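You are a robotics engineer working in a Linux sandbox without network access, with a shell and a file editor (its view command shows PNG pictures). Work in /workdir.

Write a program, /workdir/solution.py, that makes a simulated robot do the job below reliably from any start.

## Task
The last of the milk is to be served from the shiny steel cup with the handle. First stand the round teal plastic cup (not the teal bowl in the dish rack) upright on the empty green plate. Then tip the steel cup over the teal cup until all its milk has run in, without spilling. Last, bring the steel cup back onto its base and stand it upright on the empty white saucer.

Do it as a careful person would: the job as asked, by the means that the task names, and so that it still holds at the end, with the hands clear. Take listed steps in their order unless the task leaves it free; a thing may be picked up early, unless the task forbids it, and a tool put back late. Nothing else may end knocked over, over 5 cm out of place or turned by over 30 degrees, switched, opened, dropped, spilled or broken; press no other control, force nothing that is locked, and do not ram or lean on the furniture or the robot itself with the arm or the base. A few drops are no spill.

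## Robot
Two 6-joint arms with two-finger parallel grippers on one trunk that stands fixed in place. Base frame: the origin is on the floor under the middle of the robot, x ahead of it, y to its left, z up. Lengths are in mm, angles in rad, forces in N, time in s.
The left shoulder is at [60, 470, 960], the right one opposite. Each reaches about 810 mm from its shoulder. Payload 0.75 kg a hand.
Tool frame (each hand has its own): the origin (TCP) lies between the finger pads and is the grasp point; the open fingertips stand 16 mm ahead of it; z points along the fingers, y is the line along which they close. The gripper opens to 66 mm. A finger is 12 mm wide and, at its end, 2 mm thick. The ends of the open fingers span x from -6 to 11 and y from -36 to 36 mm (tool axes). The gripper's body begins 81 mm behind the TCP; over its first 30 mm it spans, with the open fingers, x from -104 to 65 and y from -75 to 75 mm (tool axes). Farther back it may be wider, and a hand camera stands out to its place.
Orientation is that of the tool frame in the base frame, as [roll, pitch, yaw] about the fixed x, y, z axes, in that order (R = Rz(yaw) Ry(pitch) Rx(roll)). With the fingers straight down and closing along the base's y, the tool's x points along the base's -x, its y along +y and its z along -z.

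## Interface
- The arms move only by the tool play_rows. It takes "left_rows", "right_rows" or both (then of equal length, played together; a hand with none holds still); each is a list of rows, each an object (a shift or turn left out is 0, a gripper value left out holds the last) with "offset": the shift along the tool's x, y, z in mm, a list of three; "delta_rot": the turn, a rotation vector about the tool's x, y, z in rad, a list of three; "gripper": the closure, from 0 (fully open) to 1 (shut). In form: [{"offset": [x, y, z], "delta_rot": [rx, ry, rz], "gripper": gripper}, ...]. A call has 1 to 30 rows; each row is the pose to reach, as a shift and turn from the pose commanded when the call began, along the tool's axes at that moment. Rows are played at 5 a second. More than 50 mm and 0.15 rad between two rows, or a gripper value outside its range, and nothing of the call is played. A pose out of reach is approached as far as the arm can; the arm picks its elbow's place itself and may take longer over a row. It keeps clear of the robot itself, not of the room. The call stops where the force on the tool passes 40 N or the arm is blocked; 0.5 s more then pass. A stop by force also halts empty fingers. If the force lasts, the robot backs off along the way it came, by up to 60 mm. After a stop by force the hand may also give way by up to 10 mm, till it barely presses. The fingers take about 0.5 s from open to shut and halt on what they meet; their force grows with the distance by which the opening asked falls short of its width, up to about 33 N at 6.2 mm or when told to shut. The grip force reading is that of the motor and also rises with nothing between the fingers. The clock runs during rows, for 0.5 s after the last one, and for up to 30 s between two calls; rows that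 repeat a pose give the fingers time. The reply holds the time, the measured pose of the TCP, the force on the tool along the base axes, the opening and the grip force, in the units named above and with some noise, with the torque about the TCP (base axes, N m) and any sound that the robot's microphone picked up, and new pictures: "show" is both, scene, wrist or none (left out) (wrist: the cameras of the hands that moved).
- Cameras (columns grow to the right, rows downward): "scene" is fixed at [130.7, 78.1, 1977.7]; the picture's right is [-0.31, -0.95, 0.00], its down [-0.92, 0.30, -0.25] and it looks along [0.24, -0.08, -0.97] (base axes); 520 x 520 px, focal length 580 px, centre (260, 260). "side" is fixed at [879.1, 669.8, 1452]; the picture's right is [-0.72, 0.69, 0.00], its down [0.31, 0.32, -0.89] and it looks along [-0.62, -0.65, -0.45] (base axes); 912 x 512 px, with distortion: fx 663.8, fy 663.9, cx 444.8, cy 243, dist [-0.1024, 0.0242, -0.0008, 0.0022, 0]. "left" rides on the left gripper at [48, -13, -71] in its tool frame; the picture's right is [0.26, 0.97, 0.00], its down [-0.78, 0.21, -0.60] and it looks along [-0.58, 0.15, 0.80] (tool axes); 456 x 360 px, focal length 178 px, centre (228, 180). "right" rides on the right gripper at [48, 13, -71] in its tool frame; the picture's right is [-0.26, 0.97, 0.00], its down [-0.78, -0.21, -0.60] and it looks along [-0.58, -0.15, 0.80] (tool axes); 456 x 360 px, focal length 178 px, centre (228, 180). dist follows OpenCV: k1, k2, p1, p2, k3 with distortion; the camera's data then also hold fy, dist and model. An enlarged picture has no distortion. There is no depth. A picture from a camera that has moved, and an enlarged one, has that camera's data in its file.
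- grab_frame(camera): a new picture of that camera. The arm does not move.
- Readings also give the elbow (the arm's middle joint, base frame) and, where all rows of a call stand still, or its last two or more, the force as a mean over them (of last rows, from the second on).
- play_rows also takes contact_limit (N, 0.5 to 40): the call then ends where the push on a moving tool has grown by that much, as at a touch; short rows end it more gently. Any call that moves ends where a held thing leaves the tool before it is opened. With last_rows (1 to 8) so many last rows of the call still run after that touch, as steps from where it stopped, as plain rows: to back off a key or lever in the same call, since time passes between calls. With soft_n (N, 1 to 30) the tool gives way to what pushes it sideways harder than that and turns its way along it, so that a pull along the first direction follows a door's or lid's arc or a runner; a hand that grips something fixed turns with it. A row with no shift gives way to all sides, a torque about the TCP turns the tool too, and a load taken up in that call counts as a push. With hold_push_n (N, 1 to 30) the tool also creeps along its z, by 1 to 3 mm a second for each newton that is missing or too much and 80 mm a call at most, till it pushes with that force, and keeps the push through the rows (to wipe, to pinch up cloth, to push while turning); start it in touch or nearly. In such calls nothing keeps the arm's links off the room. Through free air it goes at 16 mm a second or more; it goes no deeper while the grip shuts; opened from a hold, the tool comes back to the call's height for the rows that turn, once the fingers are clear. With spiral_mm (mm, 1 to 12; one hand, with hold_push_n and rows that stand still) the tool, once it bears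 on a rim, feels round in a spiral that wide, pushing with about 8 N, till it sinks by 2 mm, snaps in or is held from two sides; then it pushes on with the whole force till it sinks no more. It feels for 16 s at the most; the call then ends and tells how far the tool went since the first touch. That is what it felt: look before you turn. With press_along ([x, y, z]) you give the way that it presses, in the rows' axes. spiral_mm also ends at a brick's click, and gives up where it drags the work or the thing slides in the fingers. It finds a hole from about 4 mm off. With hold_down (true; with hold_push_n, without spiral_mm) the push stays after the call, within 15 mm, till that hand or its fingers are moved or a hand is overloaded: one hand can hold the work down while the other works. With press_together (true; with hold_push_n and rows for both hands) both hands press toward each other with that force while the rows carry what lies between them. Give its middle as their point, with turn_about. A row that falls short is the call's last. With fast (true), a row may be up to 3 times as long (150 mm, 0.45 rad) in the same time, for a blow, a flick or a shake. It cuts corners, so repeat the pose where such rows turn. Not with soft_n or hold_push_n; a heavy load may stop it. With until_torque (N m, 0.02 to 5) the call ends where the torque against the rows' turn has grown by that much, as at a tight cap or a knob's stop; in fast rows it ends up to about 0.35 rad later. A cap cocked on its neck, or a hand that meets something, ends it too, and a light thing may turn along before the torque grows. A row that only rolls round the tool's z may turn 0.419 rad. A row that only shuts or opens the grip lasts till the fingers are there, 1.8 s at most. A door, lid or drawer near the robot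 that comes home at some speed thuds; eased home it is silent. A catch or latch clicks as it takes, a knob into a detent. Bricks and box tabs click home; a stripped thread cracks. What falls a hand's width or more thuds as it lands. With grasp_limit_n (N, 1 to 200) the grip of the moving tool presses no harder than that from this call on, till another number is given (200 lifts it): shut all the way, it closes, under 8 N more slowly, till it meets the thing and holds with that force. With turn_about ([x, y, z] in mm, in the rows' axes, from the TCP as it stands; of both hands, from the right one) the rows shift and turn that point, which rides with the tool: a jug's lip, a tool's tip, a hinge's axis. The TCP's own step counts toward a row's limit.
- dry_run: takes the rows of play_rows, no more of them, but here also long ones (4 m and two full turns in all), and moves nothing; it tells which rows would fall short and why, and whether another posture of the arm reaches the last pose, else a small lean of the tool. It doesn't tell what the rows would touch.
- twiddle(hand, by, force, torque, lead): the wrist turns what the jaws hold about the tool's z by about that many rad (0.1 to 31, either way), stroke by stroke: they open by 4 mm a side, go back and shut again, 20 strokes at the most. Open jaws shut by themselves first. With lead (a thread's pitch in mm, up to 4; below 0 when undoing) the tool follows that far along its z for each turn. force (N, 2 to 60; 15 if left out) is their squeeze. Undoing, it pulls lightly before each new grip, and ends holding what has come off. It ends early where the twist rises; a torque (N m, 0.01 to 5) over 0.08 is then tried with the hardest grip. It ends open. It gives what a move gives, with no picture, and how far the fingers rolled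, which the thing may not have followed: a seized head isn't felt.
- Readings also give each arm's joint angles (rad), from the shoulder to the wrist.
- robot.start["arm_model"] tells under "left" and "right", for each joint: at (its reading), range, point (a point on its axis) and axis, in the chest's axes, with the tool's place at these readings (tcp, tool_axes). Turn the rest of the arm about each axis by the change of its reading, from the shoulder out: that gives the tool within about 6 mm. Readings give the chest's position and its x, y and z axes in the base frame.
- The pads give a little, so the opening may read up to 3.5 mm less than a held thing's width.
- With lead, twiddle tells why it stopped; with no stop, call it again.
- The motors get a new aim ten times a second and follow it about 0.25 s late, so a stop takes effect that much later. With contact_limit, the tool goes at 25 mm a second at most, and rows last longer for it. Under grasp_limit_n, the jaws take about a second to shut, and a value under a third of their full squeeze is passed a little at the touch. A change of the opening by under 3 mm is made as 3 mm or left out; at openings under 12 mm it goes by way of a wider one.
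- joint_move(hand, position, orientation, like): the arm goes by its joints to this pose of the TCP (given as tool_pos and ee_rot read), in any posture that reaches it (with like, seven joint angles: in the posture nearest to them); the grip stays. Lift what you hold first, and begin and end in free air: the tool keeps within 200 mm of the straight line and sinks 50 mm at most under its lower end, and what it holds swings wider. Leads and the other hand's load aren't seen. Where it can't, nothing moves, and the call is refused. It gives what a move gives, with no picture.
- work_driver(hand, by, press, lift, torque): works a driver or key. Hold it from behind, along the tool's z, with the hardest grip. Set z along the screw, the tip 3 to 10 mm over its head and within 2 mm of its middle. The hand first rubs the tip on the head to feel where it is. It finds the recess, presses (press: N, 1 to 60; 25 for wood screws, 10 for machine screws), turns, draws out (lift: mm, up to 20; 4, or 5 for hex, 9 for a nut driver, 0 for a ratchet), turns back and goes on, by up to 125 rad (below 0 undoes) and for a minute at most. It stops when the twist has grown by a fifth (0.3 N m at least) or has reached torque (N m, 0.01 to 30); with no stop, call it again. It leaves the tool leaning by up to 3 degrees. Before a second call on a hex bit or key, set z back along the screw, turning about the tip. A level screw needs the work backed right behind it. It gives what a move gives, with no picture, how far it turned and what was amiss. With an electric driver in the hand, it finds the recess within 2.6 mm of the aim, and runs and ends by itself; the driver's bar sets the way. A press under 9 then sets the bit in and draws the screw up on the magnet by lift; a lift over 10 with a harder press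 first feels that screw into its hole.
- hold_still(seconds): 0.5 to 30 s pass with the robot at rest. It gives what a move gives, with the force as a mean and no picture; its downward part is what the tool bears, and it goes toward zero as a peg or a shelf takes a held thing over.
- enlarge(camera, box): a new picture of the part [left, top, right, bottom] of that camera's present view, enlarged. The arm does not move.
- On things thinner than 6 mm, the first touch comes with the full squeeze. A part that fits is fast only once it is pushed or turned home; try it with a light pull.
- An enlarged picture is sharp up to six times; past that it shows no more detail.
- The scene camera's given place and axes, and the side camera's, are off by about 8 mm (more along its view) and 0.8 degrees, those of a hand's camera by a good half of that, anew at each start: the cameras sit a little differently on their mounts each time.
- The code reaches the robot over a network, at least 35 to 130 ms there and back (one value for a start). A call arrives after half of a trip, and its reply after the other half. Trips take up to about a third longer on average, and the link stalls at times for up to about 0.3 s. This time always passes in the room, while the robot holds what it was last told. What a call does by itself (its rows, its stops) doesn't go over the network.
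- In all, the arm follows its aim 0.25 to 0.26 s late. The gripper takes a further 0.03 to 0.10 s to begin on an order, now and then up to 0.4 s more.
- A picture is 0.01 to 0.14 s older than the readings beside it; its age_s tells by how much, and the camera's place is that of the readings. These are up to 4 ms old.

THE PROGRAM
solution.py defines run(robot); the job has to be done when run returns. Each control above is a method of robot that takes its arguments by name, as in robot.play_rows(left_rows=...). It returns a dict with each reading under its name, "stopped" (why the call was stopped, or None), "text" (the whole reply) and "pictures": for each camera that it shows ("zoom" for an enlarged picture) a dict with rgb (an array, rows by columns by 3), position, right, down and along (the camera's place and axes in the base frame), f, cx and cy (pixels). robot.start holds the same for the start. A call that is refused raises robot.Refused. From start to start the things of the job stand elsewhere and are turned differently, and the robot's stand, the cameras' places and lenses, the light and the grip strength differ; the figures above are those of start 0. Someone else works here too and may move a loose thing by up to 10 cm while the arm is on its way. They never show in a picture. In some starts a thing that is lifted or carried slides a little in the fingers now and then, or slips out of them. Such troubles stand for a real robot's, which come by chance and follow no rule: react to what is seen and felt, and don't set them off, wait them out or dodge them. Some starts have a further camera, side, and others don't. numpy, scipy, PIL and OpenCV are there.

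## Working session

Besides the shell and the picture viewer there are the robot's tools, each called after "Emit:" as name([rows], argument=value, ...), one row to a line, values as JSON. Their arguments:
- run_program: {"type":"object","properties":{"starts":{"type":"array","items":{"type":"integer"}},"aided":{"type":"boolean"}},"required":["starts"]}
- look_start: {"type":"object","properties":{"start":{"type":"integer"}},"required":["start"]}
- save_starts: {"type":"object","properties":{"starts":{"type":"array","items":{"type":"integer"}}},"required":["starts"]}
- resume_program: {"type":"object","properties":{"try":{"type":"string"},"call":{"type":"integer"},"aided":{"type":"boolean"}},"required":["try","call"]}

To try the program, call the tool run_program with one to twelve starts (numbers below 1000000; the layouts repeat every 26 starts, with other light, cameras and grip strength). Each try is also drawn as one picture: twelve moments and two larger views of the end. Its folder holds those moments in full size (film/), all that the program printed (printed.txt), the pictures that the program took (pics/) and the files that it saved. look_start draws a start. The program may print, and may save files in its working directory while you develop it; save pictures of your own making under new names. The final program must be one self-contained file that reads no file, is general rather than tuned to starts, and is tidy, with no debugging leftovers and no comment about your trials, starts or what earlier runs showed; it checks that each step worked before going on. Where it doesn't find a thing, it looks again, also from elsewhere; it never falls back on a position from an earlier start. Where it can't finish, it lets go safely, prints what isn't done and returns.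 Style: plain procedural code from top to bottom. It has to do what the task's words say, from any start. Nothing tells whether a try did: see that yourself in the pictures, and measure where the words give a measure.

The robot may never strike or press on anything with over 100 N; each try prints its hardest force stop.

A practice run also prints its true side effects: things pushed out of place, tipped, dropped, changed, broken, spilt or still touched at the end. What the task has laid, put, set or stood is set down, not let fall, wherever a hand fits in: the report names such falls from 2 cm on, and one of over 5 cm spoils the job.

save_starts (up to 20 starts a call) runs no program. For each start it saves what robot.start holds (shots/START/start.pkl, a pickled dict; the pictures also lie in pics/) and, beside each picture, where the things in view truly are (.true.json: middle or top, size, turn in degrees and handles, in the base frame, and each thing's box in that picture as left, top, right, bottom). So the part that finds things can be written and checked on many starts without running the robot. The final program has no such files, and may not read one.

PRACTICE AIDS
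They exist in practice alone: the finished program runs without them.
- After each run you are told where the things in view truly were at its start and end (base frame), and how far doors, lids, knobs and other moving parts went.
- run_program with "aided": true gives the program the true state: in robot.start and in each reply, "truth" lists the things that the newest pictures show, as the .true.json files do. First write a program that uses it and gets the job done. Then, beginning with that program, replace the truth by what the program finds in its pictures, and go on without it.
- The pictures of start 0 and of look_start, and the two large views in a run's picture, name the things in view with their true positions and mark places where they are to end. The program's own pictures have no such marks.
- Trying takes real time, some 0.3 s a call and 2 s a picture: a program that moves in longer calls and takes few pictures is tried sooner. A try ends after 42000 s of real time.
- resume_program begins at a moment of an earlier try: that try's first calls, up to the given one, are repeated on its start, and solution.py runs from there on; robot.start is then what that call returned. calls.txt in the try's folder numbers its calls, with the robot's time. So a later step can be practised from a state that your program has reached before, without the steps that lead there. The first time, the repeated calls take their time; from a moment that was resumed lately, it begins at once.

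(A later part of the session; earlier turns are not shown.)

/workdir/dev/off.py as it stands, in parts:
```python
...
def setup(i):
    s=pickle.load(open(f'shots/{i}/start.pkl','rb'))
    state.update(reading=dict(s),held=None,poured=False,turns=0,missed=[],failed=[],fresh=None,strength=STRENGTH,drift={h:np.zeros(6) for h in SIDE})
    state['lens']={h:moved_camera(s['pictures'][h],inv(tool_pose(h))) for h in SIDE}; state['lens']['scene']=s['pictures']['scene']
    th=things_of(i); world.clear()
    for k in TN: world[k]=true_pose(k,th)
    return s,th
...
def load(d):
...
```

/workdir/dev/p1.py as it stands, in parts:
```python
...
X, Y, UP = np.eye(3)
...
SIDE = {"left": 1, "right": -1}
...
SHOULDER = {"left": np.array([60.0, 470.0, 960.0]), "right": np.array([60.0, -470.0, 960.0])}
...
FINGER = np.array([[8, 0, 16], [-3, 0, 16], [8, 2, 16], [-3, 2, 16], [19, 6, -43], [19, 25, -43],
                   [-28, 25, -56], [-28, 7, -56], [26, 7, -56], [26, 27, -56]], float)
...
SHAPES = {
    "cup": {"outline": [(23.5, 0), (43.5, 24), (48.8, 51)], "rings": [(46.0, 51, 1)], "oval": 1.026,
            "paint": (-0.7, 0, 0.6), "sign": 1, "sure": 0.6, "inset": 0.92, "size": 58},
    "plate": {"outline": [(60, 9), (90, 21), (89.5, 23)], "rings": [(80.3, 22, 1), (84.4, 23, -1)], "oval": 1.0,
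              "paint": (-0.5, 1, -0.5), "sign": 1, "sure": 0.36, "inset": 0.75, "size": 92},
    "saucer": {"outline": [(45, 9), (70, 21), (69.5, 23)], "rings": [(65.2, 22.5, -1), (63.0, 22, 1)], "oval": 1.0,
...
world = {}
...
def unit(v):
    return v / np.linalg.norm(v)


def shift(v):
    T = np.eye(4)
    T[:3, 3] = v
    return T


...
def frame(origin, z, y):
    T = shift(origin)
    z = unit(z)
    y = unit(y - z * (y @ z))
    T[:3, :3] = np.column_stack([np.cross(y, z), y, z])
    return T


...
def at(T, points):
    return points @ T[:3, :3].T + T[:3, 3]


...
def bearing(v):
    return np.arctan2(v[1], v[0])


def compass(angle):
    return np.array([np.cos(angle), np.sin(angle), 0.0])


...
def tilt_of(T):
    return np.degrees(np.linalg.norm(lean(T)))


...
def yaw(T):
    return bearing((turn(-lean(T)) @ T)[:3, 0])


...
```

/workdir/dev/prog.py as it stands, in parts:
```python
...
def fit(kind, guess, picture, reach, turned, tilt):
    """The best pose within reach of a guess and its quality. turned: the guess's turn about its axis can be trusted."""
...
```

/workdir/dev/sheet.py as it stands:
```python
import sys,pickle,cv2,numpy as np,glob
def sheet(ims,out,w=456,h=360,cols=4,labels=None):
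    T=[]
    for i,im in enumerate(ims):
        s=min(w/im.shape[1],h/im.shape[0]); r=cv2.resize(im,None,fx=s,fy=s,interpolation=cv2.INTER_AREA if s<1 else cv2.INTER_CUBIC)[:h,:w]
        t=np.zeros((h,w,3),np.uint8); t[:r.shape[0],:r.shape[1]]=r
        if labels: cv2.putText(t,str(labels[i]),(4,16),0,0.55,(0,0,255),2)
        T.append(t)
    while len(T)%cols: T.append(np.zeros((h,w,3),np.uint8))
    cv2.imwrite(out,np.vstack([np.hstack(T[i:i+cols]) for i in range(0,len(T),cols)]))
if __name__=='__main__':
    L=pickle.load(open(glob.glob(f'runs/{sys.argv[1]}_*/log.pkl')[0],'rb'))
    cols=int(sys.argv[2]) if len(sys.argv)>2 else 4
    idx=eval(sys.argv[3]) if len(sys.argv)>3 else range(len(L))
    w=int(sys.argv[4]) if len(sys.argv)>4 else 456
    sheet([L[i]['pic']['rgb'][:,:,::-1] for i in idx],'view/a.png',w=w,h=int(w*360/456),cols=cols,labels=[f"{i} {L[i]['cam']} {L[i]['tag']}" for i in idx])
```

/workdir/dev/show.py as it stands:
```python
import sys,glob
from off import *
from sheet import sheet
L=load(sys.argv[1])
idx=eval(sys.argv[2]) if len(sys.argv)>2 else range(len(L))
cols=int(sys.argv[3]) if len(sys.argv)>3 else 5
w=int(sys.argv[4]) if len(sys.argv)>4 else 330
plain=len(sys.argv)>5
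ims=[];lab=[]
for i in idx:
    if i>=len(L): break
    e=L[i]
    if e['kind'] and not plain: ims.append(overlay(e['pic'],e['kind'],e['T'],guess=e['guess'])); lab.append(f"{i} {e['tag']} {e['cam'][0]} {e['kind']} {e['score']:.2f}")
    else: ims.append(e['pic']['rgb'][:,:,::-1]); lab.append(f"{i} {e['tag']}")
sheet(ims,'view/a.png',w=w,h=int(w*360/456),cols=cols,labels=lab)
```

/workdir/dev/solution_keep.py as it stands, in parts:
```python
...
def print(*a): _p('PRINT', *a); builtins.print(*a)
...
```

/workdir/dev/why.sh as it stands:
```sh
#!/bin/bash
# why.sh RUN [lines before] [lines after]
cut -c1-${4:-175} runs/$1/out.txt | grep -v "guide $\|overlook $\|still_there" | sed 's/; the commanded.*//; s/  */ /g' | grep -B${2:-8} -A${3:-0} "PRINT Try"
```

```bash
cd /workdir && cut -c1-175 runs/030_start2/out.txt | sed 's/  */ /g' | grep -v "still_there\|find scene\|guide $" | awk '/tip to \(126, 8\)/{f=1} f' | head -75
```

```text
[ 227.2 c163] tip to (126, 8)
[ 232.0 c164] right 14 [ 407.3 -129.3 1061.8] F [ 0.7 -0.7 3.2] o 9.3 q [ 64.5 9.3 117.8 -110.9 63.2 8.7]
[ 232.0 c165] #69 guide left pot 0.55 [ 472. -183.1 1040.1] yaw -38 lean [-79.4 -93.9] moved [-1. 8.7 -6.3] true [ 433. -146.] foot 957.0 yaw 134 tilt 121
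[ 232.0 c166] -> place [ 443.5 -160.2 900.6] held [ 474.5 -185.1 1027.1] yaw -36 lean [-76.5 -92.8]
[ 234.4 c167] right 2 [ 407.4 -134.1 1060. ] F [0.1 1.7 4.2] o 9.3 q [ 64. 11.7 119.9 -117.6 69.1 13.2]
[ 239.1 c168] tip to (np.float64(126.23337410693127), 30)
[ 240.6 c169] right 4 [ 407.8 -131.7 1075.6] F [ 0.4 0.6 -15.7] o 9.3 q [ 64.2 10. 118.5 -116.3 67.8 9. ]
[ 240.6 c169] tip to (0, 38)
[ 246.2 c170] right 25 [ 450.7 -258.7 1093.3] F [14.2 10.3 1.1] o 7.0 q [ 38.4 -9.4 107.5 -35. 42.3 19.4]
[ 248.3 c171] right 7 [ 414.3 -251.7 1049.1] F [6.6 5.6 1.2] o 7.0 q [ 45.6 -12.7 122.6 -57.7 36.6 81.7]
[ 248.3 c171] stand_on saucer
[ 252.5 c172] left 17 [ 296.6 472.5 1159. ] F [ 8.8 -0.9 7.8] o 65.6 q [ -1.8 -33.9 103.9 1.4 88.7 -1.1]
[ 252.5 c172] carry [347.1 165.8 945.7] yaw -74 lean [0. 0.]
[ 253.5 c173] right 1 [ 413.6 -251.3 1048.5] F [7.1 9.1 0.4] o 7.0 q [ 45.7 -12.7 122.9 -58.2 36.2 82.3]
[ 259.3 c174] right 25 [ 368.6 77.1 1006.6] F [ -7.6 -20.4 -3.9] o 6.7 q [ 68.5 28. 76.6 -48.7 35.4 67.5]
[ 260.3 c175] right 2 [ 362.9 94.2 1002.4] F [ -7.4 -19.9 -4.5] o 6.7 q [ 69.4 30.5 73.1 -47. 35.5 66.1]
[ 260.3 c176] #71 peek carried true [345.2 162.8] foot 923.0 yaw -81 tilt 18 | held [346.7 166.2 944.2] yaw -74 lean [-0.2 0.1]
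[ 260.3 c176] -> [346.7 166.2 944.2] yaw -74 lean [-0.2 0.1] opening 6.7
[ 260.3 c176] post_watch 
[ 266.1 c177] left 24 [ 358.6 297.8 1099.3] F [-12.9 2.7 -6.2] o 65.6 q [ 9.3 -3.9 95.2 37.6 93.8 -96.7]
[ 266.1 c177] -> left [ 358.6 297.8 1099.3] q=[ -9.3 -3.9 95.2 -37.7 93.8 96.7]
[ 266.1 c178] #72 guide left pot 0.47 [357.3 185.9 942.5] yaw -76 lean [-4.2 4.2] moved [11. 18.1 -8.7] true [345.2 164.8] foot 924.0 yaw -81 tilt 18
[ 266.1 c178] PRINT Trying again, because the steel cup is not seen in the hand
[ 266.1 c178] clear_hands 
[ 268.7 c179] right 2 [ 362.6 96. 1002.7] F [ -3.5 -11.2 -2.3] o 6.7 q [ 69.4 30.7 72.8 -46.9 35.4 66.1]
[ 274.6 c180] left 26 [ 298.6 468.5 1159.6] F [ 8.3 -1.6 8.4] o 65.6 q [ 0. -33.4 103.4 0.4 88.9 0.1]
[ 274.6 c180] carry [514.1 64.7 925.7] yaw -90 lean [0. 0.]
[ 276.5 c181] right 1 [ 362.3 96.6 1002. ] F [-2.2 -6.9 -2.7] o 6.7 q [ 69.5 30.8 72.7 -46.9 35.3 66. ]
[ 280.7 c182] right 18 [510.3 -8.1 999.4] F [-0.3 1.5 9.8] o 6.1 q [ 53.2 31. 73.7 -49.7 33.3 70.3]
[ 282.2 c183] right 4 [511.8 -11. 997.6] F [-2.4 -2.2 11.8] o 6.4 q [ 53.1 31.1 73.9 -50.9 33.7 70.3]
[ 283.4 c184] right 3 [507.8 -9. 967.3] F [2. 2.9 8.6] o 6.1 q [ 53.3 33.3 74.4 -49.2 33.4 69.4]
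[ 284.9 c185] right 4 [507.9 -8.4 968.8] F [ 8.8 11.9 -7.1] o 6.1 q [ 53.4 33.3 74.4 -49.7 33.5 69.5]
[ 286.1 c186] right 3 [509.4 -9.2 977.8] F [ 3.1 3.5 -11.5] o 5.8 q [ 53.3 32.6 74.3 -50.1 33.4 69.6]
[ 286.1 c187] #73 peek carried true [516. 38.] foot 891.0 yaw -112 tilt 22 | held [513.4 64. 919. ] yaw -90 lean [-0.7 0.2]
[ 286.1 c187] -> [513.4 64. 919. ] yaw -90 lean [-0.7 0.2] opening 5.8
[ 286.1 c187] put_down [514.1 64.7 893.7] yaw -90 lean [0. 0.]
[ 287.6 c188] right 3 [510.7 -9.5 977.7] F [1.5 3.5 4.5] o 5.8 q [ 53.2 32.5 75.1 -52.9 32.3 73.3]
[ 288.4 c189] right 1 [511. -9.2 977.4] F [0.8 1.7 5.6] o 5.8 q [ 53.2 32.5 75.2 -53.3 32. 73.8]
[ 289.3 c190] right 1 [510.7 -9.7 974.8] F [2. 3. 5.4] o 5.8 q [ 53.2 32.6 75.8 -54.3 31.7 74.9]
[ 290.1 c191] right 1 [510.1 -9.9 973. ] F [0.5 2.7 5.9] o 5.8 q [ 53.2 32.6 76.1 -54.8 31.3 75.5]
[ 291.0 c192] right 1 [510.7 -9.8 970.9] F [-1.7 -0.6 6.2] o 5.8 q [ 53.2 32.8 76.3 -55.5 31.1 76.4]
[ 291.8 c193] right 1 [510.9 -9.4 969.5] F [-0.2 1.1 6.4] o 5.8 q [ 53.2 32.9 76.4 -56. 30.9 77. ]
[ 292.7 c194] right 1 [511.1 -9.7 967.9] F [0. 0.5 7.2] o 5.8 q [ 53.2 33. 76.8 -56.9 30.6 78.2]
[ 293.5 c195] right 1 [511.1 -9.9 966.5] F [0. 1. 7.8] o 5.8 q [ 53.2 33. 77. -57.6 30.3 78.9]
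[ 293.5 c196] #74 peek letgo true [523.7 57.7] foot 894.0 yaw -112 tilt 15 | held [517.1 65.6 910.8] yaw -90 lean [ 1.6 -1.1]
[ 293.5 c196] let_go [517.1 65.6 910.8] yaw -90 lean [ 1.6 -1.1]
[ 295.8 c197] right 2 [510.9 -10. 966.2] F [ 1.6 1.1 -1.5] o 24.0 q [ 53.2 33. 77.1 -57.5 30.4 78.8]
[ 298.4 c198] right 10 [ 475.8 -25.7 1027. ] F [ 6. 8.5 -6. ] o 23.7 q [ 55.4 22. 85.1 -59.7 31.5 82.7]
[ 300.1 c199] right 2 [ 475.7 -25.8 1027. ] F [1.4 1.5 1.4] o 65.9 q [ 55.4 22. 85.1 -59.7 31.5 83. ]
[ 300.1 c200] #75 peek put | held 
[ 304.8 c201] right 19 [ 299.9 -471.8 1161.3] F [8.7 1.3 6.9] o 65.9 q [ -1.6 -33.6 103.4 1.5 88.2 -1.7]
[ 304.8 c205] take right pot side=-1 q=[ 59.2 40.6 66.6 -63.8 52.2 96.2]
[ 304.8 c205] overlook 
[ 312.4 c206] right 20 [ 457. 3.4 1082.6] F [-17.5 -21.4 -10.9] o 65.9 q [50.4 35.3 39. -1.3 73.3 1.8]
[ 312.4 c207] #80 closer_look right pot 0.66 [518.6 58.9 894.9] yaw -105 lean [-0.3 -1.1] moved [-9.2 -4.1 -5.1] true [516. 52.3] foot 900.0 yaw -106 tilt 0
[ 318.5 c208] right 19 [436.1 -17.3 997.4] F [0.6 2.6 5.3] o 65.9 q [ 64.7 28.8 79.5 -64.5 54.5 99.5]
[ 318.5 c209] #81 closer_look right pot 0.73 [517.3 44. 890.2] yaw -108 lean [-1.6 0.9] moved [ -1.3 -14.9 -4.7] true [516. 52.3] foot 900.0 yaw -106 tilt 0
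[ 320.7 c210] right 2 [435.9 -17.5 996.1] F [1.2 0.2 5.3] o 22.4 q [ 64.7 28.9 79.6 -64.6 54.5 99.3]
[ 322.1 c211] right 4 [461.4 -23.8 967.5] F [ -8.7 -16.5 0.5] o 22.4 q [ 62.2 33.7 76.3 -64.3 54.8 99. ]
[ 322.1 c212] #82 closer_look right pot 0.63 [516.6 44.5 892.2] yaw -108 lean [0. 1.] moved [-0.7 0.5 2. ] true [516. 52.3] foot 900.0 yaw -106 tilt 0
[ 324.2 c213] right 4 [481.6 -24.8 955.9] F [ -9.9 -15.3 1.1] o 22.4 q [ 60.1 36.1 74.5 -65. 52.4 100.7]
[ 325.5 c214] right 3 [490.7 -24.8 950.7] F [-11.3 -16.5 1.1] o 22.4 q [ 59.3 37.6 72.8 -64.8 52.2 99.7]
[ 326.7 c215] right 2 [491.2 -23.9 951.1] F [-5.8 -5.6 3.5] o 9.3 q [ 59.2 37.6 72.8 -65. 51.9 99.5]
[ 326.7 c216] #83 peek taken true [515.7 50.4] foot 900.0 yaw -105 tilt 0 | held [517.6 44.5 892.6] yaw -108 lean [0. 0.]
[ 326.7 c217] -> opening 9.3 level -7.4 grasp off [-1.6 0.9 0.8]
[ 326.7 c217] stand_on saucer
[ 326.7 c217] carry [361.6 164.1 944.6] yaw -79 lean [0. 0.]
[ 329.4 c218] right 8 [489.9 -25.3 979.6] F [ 1.3 1.5 -12.2] o 9.3 q [ 59.2 36. 69.3 -59.8 55.3 91.6]
[ 330.8 c219] right 4 [490.7 -23.8 998.4] F [ 1.5 3.4 -12.6] o 9.3 q [ 59.2 34.4 68.9 -60. 54.8 91. ]
[ 334.9 c220] right 17 [ 373.4 89.8 1011.9] F [ -5.7 -17.8 -4.1] o 9.3 q [ 70.6 31.7 71.8 -58.2 40.3 81.2]
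[ 335.9 c221] right 2 [ 371.3 92.3 1005.9] F [ -5.7 -13.3 -2.2] o 9.3 q [ 70.6 32.2 71.7 -57.1 39.7 80.2]
[ 335.9 c222] #85 peek carried true [357.6 168.5] foot 951.0 yaw -76 tilt 1 | held [361.1 165.1 947.6] yaw -79 lean [ 0.2 -0.4]
[ 335.9 c222] -> [361.1 165.1 947.6] yaw -79 lean [ 0.2 -0.4] opening 9.3
[ 335.9 c222] post_watch 
[ 341.6 c223] left 24 [ 371.9 296.4 1099.2] F [-11.2 1. -6.5] o 65.6 q [ 9. -1.9 92.9 37.8 93.4 -95.6]
```

```bash
cd /workdir && dev/why.sh 030_start13 4 0 150 | head -50
```

```text
[ 75.2 c57] #22 closer_look left pot 0.58 [653.4 187. 886.9] yaw -13 lean [-1.9 3.3] moved [ 11.7 -7.8 -13.1] true [657.6 183.7] foot 900.0 yaw 
[ 78.6 c58] left 5 [ 637.7 187. 1039.1] F [-20.4 6.7 -4.6] o 65.9 q [ 18.2 40.3 42.6 29.1 66.2 -24.8]
[ 78.6 c59] #23 closer_look left pot 0.70 [650.2 180.7 895.7] yaw -14 lean [-1.9 4.6] moved [-3.2 -6.3 8.8] true [657.6 183.7] foot 900.0 yaw -15
[ 80.9 c60] left 2 [ 638.6 186.6 1039.6] F [-24.3 7.1 -6.1] o 30.0 q [ 18.1 40.4 42.5 29.3 66. -25.1]
[ 80.9 c60] PRINT Trying again, because the left arm does not reach
--
[ 104.2 c73] left 4 [ 654.5 162.7 1020.1] F [3.5 0.7 5. ] o 30.0 q [ 16. 54.9 23.4 43.4 73.8 -37.6]
[ 105.1 c74] left 1 [ 655.5 162.4 1005.1] F [12.9 -3.1 4.2] o 30.0 q [ 16. 56.4 22.6 42.9 74.4 -36.8]
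[ 106.3 c75] left 3 [ 654.7 163.6 1014.5] F [ 9.9 -3.7 -5. ] o 30.0 q [ 15.9 55.5 23. 43.5 74.3 -37.3]
[ 106.3 c76] #30 closer_look left pot 0.76 [653. 182.2 899.4] yaw -15 lean [-0.3 5.2] moved [-0. 2.6 1.2] true [657.6 183.7] foot 900.0 yaw -15
[ 106.3 c76] PRINT Trying again, because the left arm does not reach
--
[ 131.5 c90] left 5 [ 678.3 182.6 1009.6] F [-32. 11.7 -9.2] o 30.0 q [ 20.8 48.5 32.4 16.4 61.9 -44.9]
[ 131.5 c91] #38 closer_look left pot 0.69 [653.7 182.7 897. ] yaw -14 lean [-1. 4.] moved [-2.5 3.2 5.8] true [657.6 183.7] foot 900.0 yaw -15 t
[ 132.9 c92] left 1 [ 680.1 186.3 1015. ] F [-30.3 9.9 -7.6] o 30.0 q [ 19.8 51.6 25.3 17.8 67.1 -44.1]
[ 132.9 c93] #39 closer_look left pot 0.69 [652.6 179.8 893.4] yaw -13 lean [-1.1 5.2] moved [-1.1 -2.9 -3.7] true [657.6 183.7] foot 900.0 yaw -15
[ 132.9 c93] PRINT Trying again, because the left arm does not reach
--
[ 149.6 c102] #44 closer_look left pot 0.56 [653.8 186.7 887.3] yaw -12 lean [-1.9 3.3] moved [ 11.5 -8.9 -12.7] true [657.6 183.7] foot 900.0 yaw
[ 153.6 c103] left 10 [ 641.9 188.6 1030.3] F [ 4.1 -2.3 2. ] o 65.9 q [ 38.8 58.5 14.1 -46.7 85.2 44.4]
[ 153.6 c104] #45 closer_look left pot 0.67 [654.9 190.2 889.2] yaw -11 lean [-2.5 4. ] moved [1.1 3.5 1.9] true [657.6 183.7] foot 900.0 yaw -15 t
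[ 155.8 c105] left 2 [ 641.6 188.7 1032.4] F [-8.1 7.5 -0.3] o 30.0 q [ 38.9 58. 14.9 -47.2 84.9 44.6]
[ 155.8 c105] PRINT Trying again, because the left arm does not reach
--
[ 177.5 c118] left 2 [ 640.1 184.4 1039.9] F [-29.9 9. -8.4] o 30.0 q [ 18.5 41. 41.2 28.2 66.2 -22.7]
[ 179.1 c119] left 4 [ 657.2 166.6 1022.2] F [ 2.1 -0.3 3.1] o 30.0 q [ 19.3 52. 24. 27.8 72.2 -15.4]
[ 180.5 c120] !! stopped in row 2 (left hand): the force on the tool passed its limit at 40 N (the readings are from after the stop)
[ 180.5 c120] left 2 [ 652.6 167.3 1001.8] F [-21.4 7.2 -7.9] o 30.0 q [ 19.5 50.7 29.5 27.7 70.5 -16.2]
[ 180.5 c120] PRINT Trying again, because the left arm was stopped: stopped in row 2 (left hand): the force on the tool passed its limit at 40 N (the 
--
[ 225.4 c149] left 1 [627.7 210.6 992. ] F [-10. 12.1 15.4] o 4.5 q [ 38.5 47.2 43.9 -51. 76.3 104.6]
[ 226.2 c150] left 1 [628.2 210.6 991.9] F [ 16.3 -11. 28. ] o 4.5 q [ 38.5 47.1 44.1 -51.1 76. 104.7]
[ 227.2 c151] !! stopped in row 1 (left hand): the force on the tool passed its limit at 40 N (the readings are from after the stop)
[ 227.2 c151] left 1 [628.9 209.1 991. ] F [ 0.4 -0.1 -0.6] o 4.5 q [ 38.6 47.2 44.3 -51.6 75.5 104.7]
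[ 227.2 c151] PRINT Trying again, because the left arm was stopped: stopped in row 1 (left hand): the force on the tool passed its limit at 40 N (the 
```

```bash
cd /workdir && for d in runs/02[0-9]_* runs/030_*; do grep -h -A1 "peek carried" $d/out.txt 2>/dev/null | sed 's/  */ /g' | paste - - - | awk -v d=$(basename $d) '{o=0; for(i=1;i<=NF;i++){if($i=="opening")o=$(i+1); if($i=="tilt")t=$(i+1)}; if(o>5.9) print d, "open",o,"tilt",t}'; done | awk '$3<8.8 || $5>6' | head -50; python3 dev/show.py 030_start2 "[71,72,73,74]" 4 330
```

```text
024_start0 open 9.4 tilt 7
024_start2 open 6.4 tilt 8
024_start3 open 7.2 tilt 1
024_start3 open 7.0 tilt 4
028_start12 open 9.4 tilt 7
028_start19 open 6.7 tilt 38
028_start19 open 6.2 tilt 31
028_start19 open 7.1 tilt 9
028_start2 open 7.0 tilt 7
028_start2 open 6.1 tilt 14
030_start2 open 9.6 tilt 8
030_start2 open 6.7 tilt 18
```

View /workdir/view/a.png

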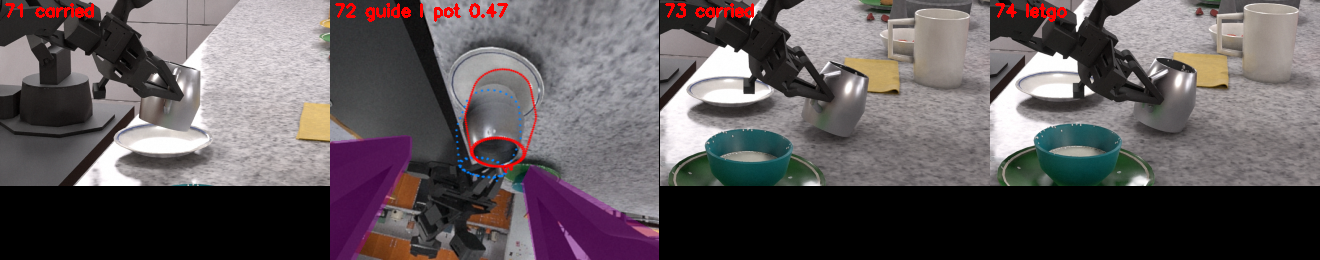

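```bash
cd /workdir && cat > dev/t35.py <<'EOF'
from off import *
np.set_printoptions(precision=1,suppress=True)
import glob
for d in sorted(glob.glob('runs/02[4-9]_*')+glob.glob('runs/030_*')):
    try: L=load(d[5:])
    except Exception as e: continue
    for i,e in enumerate(L):
        if e.get('kind')=='pot' and e['tag']=='guide' and e['score']<0.5 and e['args'][0]>40:
            t=[t for t in e['truth'] or [] if t['name']=='milk pot']
            out=[]
            for tilt in (0.12,0.3,0.45):
                t0=time.time(); s,T=fit('pot',e['guess'],dict(e['pic']),65,True,tilt); out.append(f"{s:.2f} tilt {tilt_of(T):.0f} {T[:3,3]} {time.time()-t0:.1f}s")
            print(d,i,'true',t and (t[0]['tilt'],t[0]['centre']),out)
EOF
OMP_NUM_THREADS=1 PYTHONPATH=$PYTHONPATH:dev python3 dev/t35.py
cat > dev/t36.py <<'EOF'
from off import *
def pts(op,sg):
    F=(FINGER+op/2*Y)*[1,sg,1]; out=[]
    for i in range(len(F)):
        for j in range(i): out.append(F[i]+np.linspace(0,1,50)[:,None]*(F[j]-F[i]))
    return np.vstack(out)
def gap(P):
    r=np.hypot(P[:,0],P[:,1]); z=P[:,2]
    a=np.array([42,39.]); b=np.array([30,85.]); Q=np.c_[r,z]; t=np.clip((Q-a)@(b-a)/((b-a)@(b-a)),0,1)
    return np.linalg.norm(Q-(a+t[:,None]*(b-a)),axis=1).min()
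out,along=compass(np.pi/2),compass(np.pi); down=unit(12*out-46*UP)
for sl in (15,30,36,42,48):
  a=np.radians(sl)
  for depth in (22,18,15,12):
    best=[]
    for op in (30,24,20):
      P=np.vstack([pts(op,1),pts(op,-1)]); b=(0,)
      for radius in np.arange(18,31,2):
        for al in np.arange(0,24,2):
            tip=85*UP+radius*out+depth*down+al*along
            G=frame(tip,np.cos(a)*down+np.sin(a)*along,-np.cross(down,along))@shift([-2.5,0,-16])
            Pi=at(G,pts(op,1)); Po=at(G,pts(op,-1))
            def inside(P): 
                m=P[:,2]<85; return np.hypot(P[m,0],P[m,1])<np.interp(P[m,2],[39,85],[42,30])
            if not (inside(Po).all() and not inside(Pi).any()): continue
            b=max(b,(round(gap(np.vstack([Pi,Po])),1),int(radius),int(al)))
      best.append(tuple(float(v) for v in b))
    print(sl,depth,best)
EOF
OMP_NUM_THREADS=1 PYTHONPATH=$PYTHONPATH:dev python3 dev/t36.py
```

```text
runs/024_start0 47 true (2, [356.0, -17.0, 1049.0]) ['0.42 tilt 6 [ 342.5  -34.6 1038.3] 1.2s', '0.37 tilt 2 [ 346.4  -28.4 1038.1] 0.9s', '0.37 tilt 2 [ 346.5  -28.8 1038.2] 1.1s']
runs/024_start0 62 true (7, [352.0, 288.0, 983.0]) ['0.65 tilt 11 [355.2 272.7 928.7] 0.9s', '0.49 tilt 12 [ 356.   290.1 1012.5] 0.9s', '0.47 tilt 16 [ 369.5  342.3 1016.1] 0.9s']
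runs/028_start19 86 true (38, [331.0, 187.0, 965.0]) ['0.42 tilt 3 [371.8 224.2 979.5] 1.1s', '0.40 tilt 4 [370.  226.3 979.6] 1.0s', '0.41 tilt 4 [372.8 227.5 978.8] 0.9s']
runs/030_start2 72 true (18, [348.0, 147.0, 985.0]) ['0.47 tilt 5 [357.6 185.7 942.3] 0.8s', '0.70 tilt 14 [343.2 148.2 927.2] 0.8s', '0.65 tilt 16 [344.3 151.4 932.9] 0.7s']
15 22 [(0.0,), (0.0,), (0.0,)]
15 18 [(0.0,), (0.0,), (0.0,)]
15 15 [(0.0,), (0.0,), (0.0,)]
15 12 [(0.0,), (0.0,), (0.0,)]
30 22 [(0.0,), (0.0,), (0.0,)]
30 18 [(0.0,), (0.0,), (0.0,)]
30 15 [(0.0,), (0.0,), (0.0,)]
30 12 [(0.0,), (0.0,), (0.0,)]
36 22 [(0.0,), (0.0,), (0.0,)]
36 18 [(0.0,), (0.0,), (0.0,)]
36 15 [(0.0,), (0.0,), (0.0,)]
36 12 [(0.0,), (0.0,), (0.0,)]
42 22 [(0.0,), (0.0,), (0.0,)]
42 18 [(0.0,), (0.0,), (0.0,)]
42 15 [(0.0,), (0.0,), (0.0,)]
42 12 [(0.0,), (0.0,), (0.0,)]
48 22 [(0.0,), (0.0,), (0.0,)]
48 18 [(0.0,), (0.0,), (0.0,)]
48 15 [(0.0,), (0.0,), (0.0,)]
48 12 [(0.0,), (0.0,), (0.0,)]
```

```bash
cd /workdir && sed -i 's/inside(Po).all() and not inside(Pi).any()/inside(Pi).all() and not inside(Po).any()/' dev/t36.py && OMP_NUM_THREADS=1 PYTHONPATH=$PYTHONPATH:dev python3 dev/t36.py; python3 dev/show.py 028_start19 "[85,86,87]" 3 440
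```

```text
15 22 [(11.7, 28.0, 8.0), (10.1, 28.0, 6.0), (8.1, 28.0, 8.0)]
15 18 [(12.8, 28.0, 6.0), (10.1, 28.0, 6.0), (8.1, 28.0, 8.0)]
15 15 [(13.1, 28.0, 6.0), (10.2, 30.0, 4.0), (8.3, 30.0, 4.0)]
15 12 [(13.1, 28.0, 6.0), (10.1, 30.0, 4.0), (8.2, 30.0, 4.0)]
30 22 [(6.2, 22.0, 22.0), (6.5, 24.0, 18.0), (5.7, 26.0, 16.0)]
30 18 [(8.0, 24.0, 18.0), (7.5, 26.0, 14.0), (6.7, 26.0, 14.0)]
30 15 [(9.1, 24.0, 16.0), (8.6, 26.0, 12.0), (7.5, 28.0, 10.0)]
30 12 [(10.0, 24.0, 14.0), (9.0, 28.0, 10.0), (8.2, 28.0, 8.0)]
36 22 [(2.7, 28.0, 22.0), (3.1, 24.0, 22.0), (3.6, 22.0, 22.0)]
36 18 [(4.9, 24.0, 22.0), (5.1, 24.0, 20.0), (5.1, 24.0, 18.0)]
36 15 [(6.3, 24.0, 20.0), (6.3, 24.0, 18.0), (5.6, 26.0, 14.0)]
36 12 [(7.6, 24.0, 18.0), (7.3, 26.0, 14.0), (6.8, 26.0, 12.0)]
42 22 [(0.0,), (0.0,), (0.0,)]
42 18 [(0.6, 30.0, 22.0), (1.3, 28.0, 22.0), (1.5, 24.0, 22.0)]
42 15 [(2.7, 28.0, 22.0), (3.3, 24.0, 22.0), (3.2, 24.0, 20.0)]
42 12 [(4.4, 24.0, 22.0), (4.6, 24.0, 20.0), (4.8, 24.0, 18.0)]
48 22 [(0.0,), (0.0,), (0.0,)]
48 18 [(0.0,), (0.0,), (0.0,)]
48 15 [(0.0,), (0.0,), (0.0,)]
48 12 [(0.6, 30.0, 22.0), (1.1, 28.0, 22.0), (1.1, 26.0, 22.0)]
```

View /workdir/view/a.png

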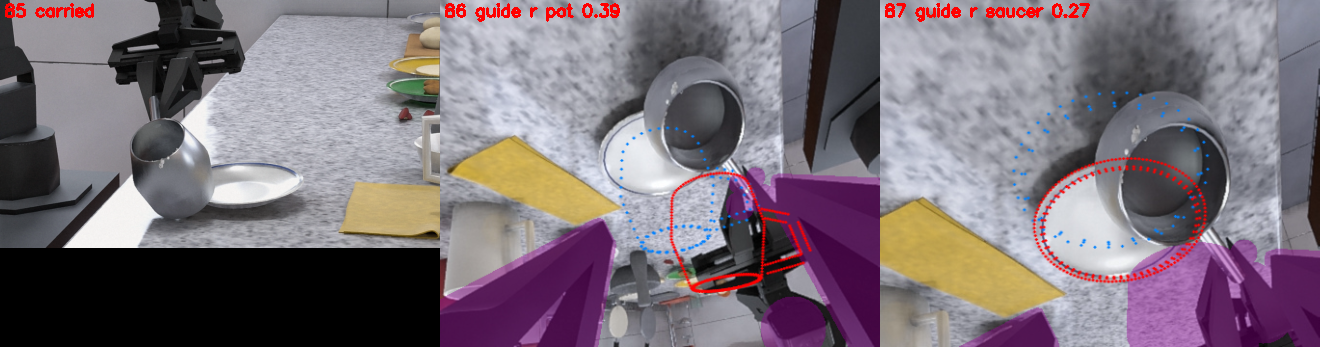

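```bash
cd /workdir && for i in 1 2 3; do cp dev/p$i.py dev/p${i}_c6.py; done && cat dev/sub.py && cat > dev/t37.py <<'EOF'
from off import *
for sl in (0,15,30,40,50,58):
    (low_r, low_z), (top_r, top_z) = SHAPES['cup']["outline"][-2:]
    a=np.radians(sl); depth=22-7*a
    back = 5.5 * np.cos(a) + (depth + 5.5 * np.sin(a)) * np.tan(a + 0.29)
    front = 5.5 * np.cos(a) + max(depth * np.tan(0.29 - a), 0)
    radius = (top_r + np.sqrt(max(top_r ** 2 - (back + front) ** 2 / 4, 0))) / 2 - 1
    print(sl,round(depth,1),round(radius,1),round((back-front)/2,1))
for i in range(26):
    setup(i); o=[]
    for k in ('cup','pot'):
        T=world[k]; h=min(SIDE,key=lambda h:np.linalg.norm((T[:3,3]-SHOULDER[h])[:2])); v=T[:3,3]-SHOULDER[h]
        o.append(f"{k} {h[0]} {np.linalg.norm(v[:2]):.0f} rel {(np.degrees(yaw(T)-bearing(v))+180)%360-180:.0f}")
    print(i,*o,end=' | ' if i%2==0 else '\n')
EOF
OMP_NUM_THREADS=1 PYTHONPATH=$PYTHONPATH:dev python3 dev/t37.py
```

```text
def sub(f,pairs):
    s=open(f).read()
    for a,b in pairs:
        assert s.count(a)==1,(f,a,s.count(a))
        s=s.replace(a,b)
    open(f,'w').write(s)
def swap(f,start,end,new):
    s=open(f).read(); i=s.index(start); j=s.index(end,i) if end else len(s)
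    open(f,'w').write(s[:i]+new+s[j:])
0 22.0 47.0 0.0
15 20.2 47.0 6.4
30 18.3 46.5 11.2
40 17.1 45.7 15.7
50 15.9 43.8 23.2
58 14.9 38.4 35.6
0 cup r 491 rel 87 pot l 596 rel 56 | 1 cup r 664 rel -109 pot l 644 rel 25
2 cup r 663 rel -29 pot l 639 rel 11 | 3 cup r 621 rel -144 pot r 629 rel 91
4 cup r 584 rel -5 pot r 685 rel 162 | 5 cup r 579 rel 87 pot l 689 rel -58
6 cup r 716 rel 109 pot l 546 rel 122 | 7 cup r 612 rel -128 pot r 612 rel 23
8 cup r 640 rel 20 pot r 649 rel 5 | 9 cup r 621 rel 48 pot r 616 rel 139
10 cup r 602 rel 179 pot l 606 rel -162 | 11 cup r 542 rel 7 pot l 717 rel -86
12 cup r 632 rel 165 pot l 566 rel 22 | 13 cup r 502 rel 114 pot l 663 rel 11
14 cup r 588 rel 121 pot l 626 rel 107 | 15 cup r 675 rel 54 pot l 604 rel -147
16 cup r 576 rel -22 pot r 640 rel -44 | 17 cup r 625 rel -159 pot r 714 rel 134
18 cup r 587 rel -37 pot l 650 rel -109 | 19 cup r 617 rel -84 pot l 664 rel 13
20 cup r 582 rel -160 pot l 646 rel 106 | 21 cup r 566 rel 24 pot r 633 rel -3
22 cup r 676 rel 165 pot l 638 rel 87 | 23 cup r 597 rel 158 pot l 693 rel -143
24 cup r 699 rel -12 pot l 583 rel 48 | 25 cup r 654 rel 144 pot l 635 rel 12
```

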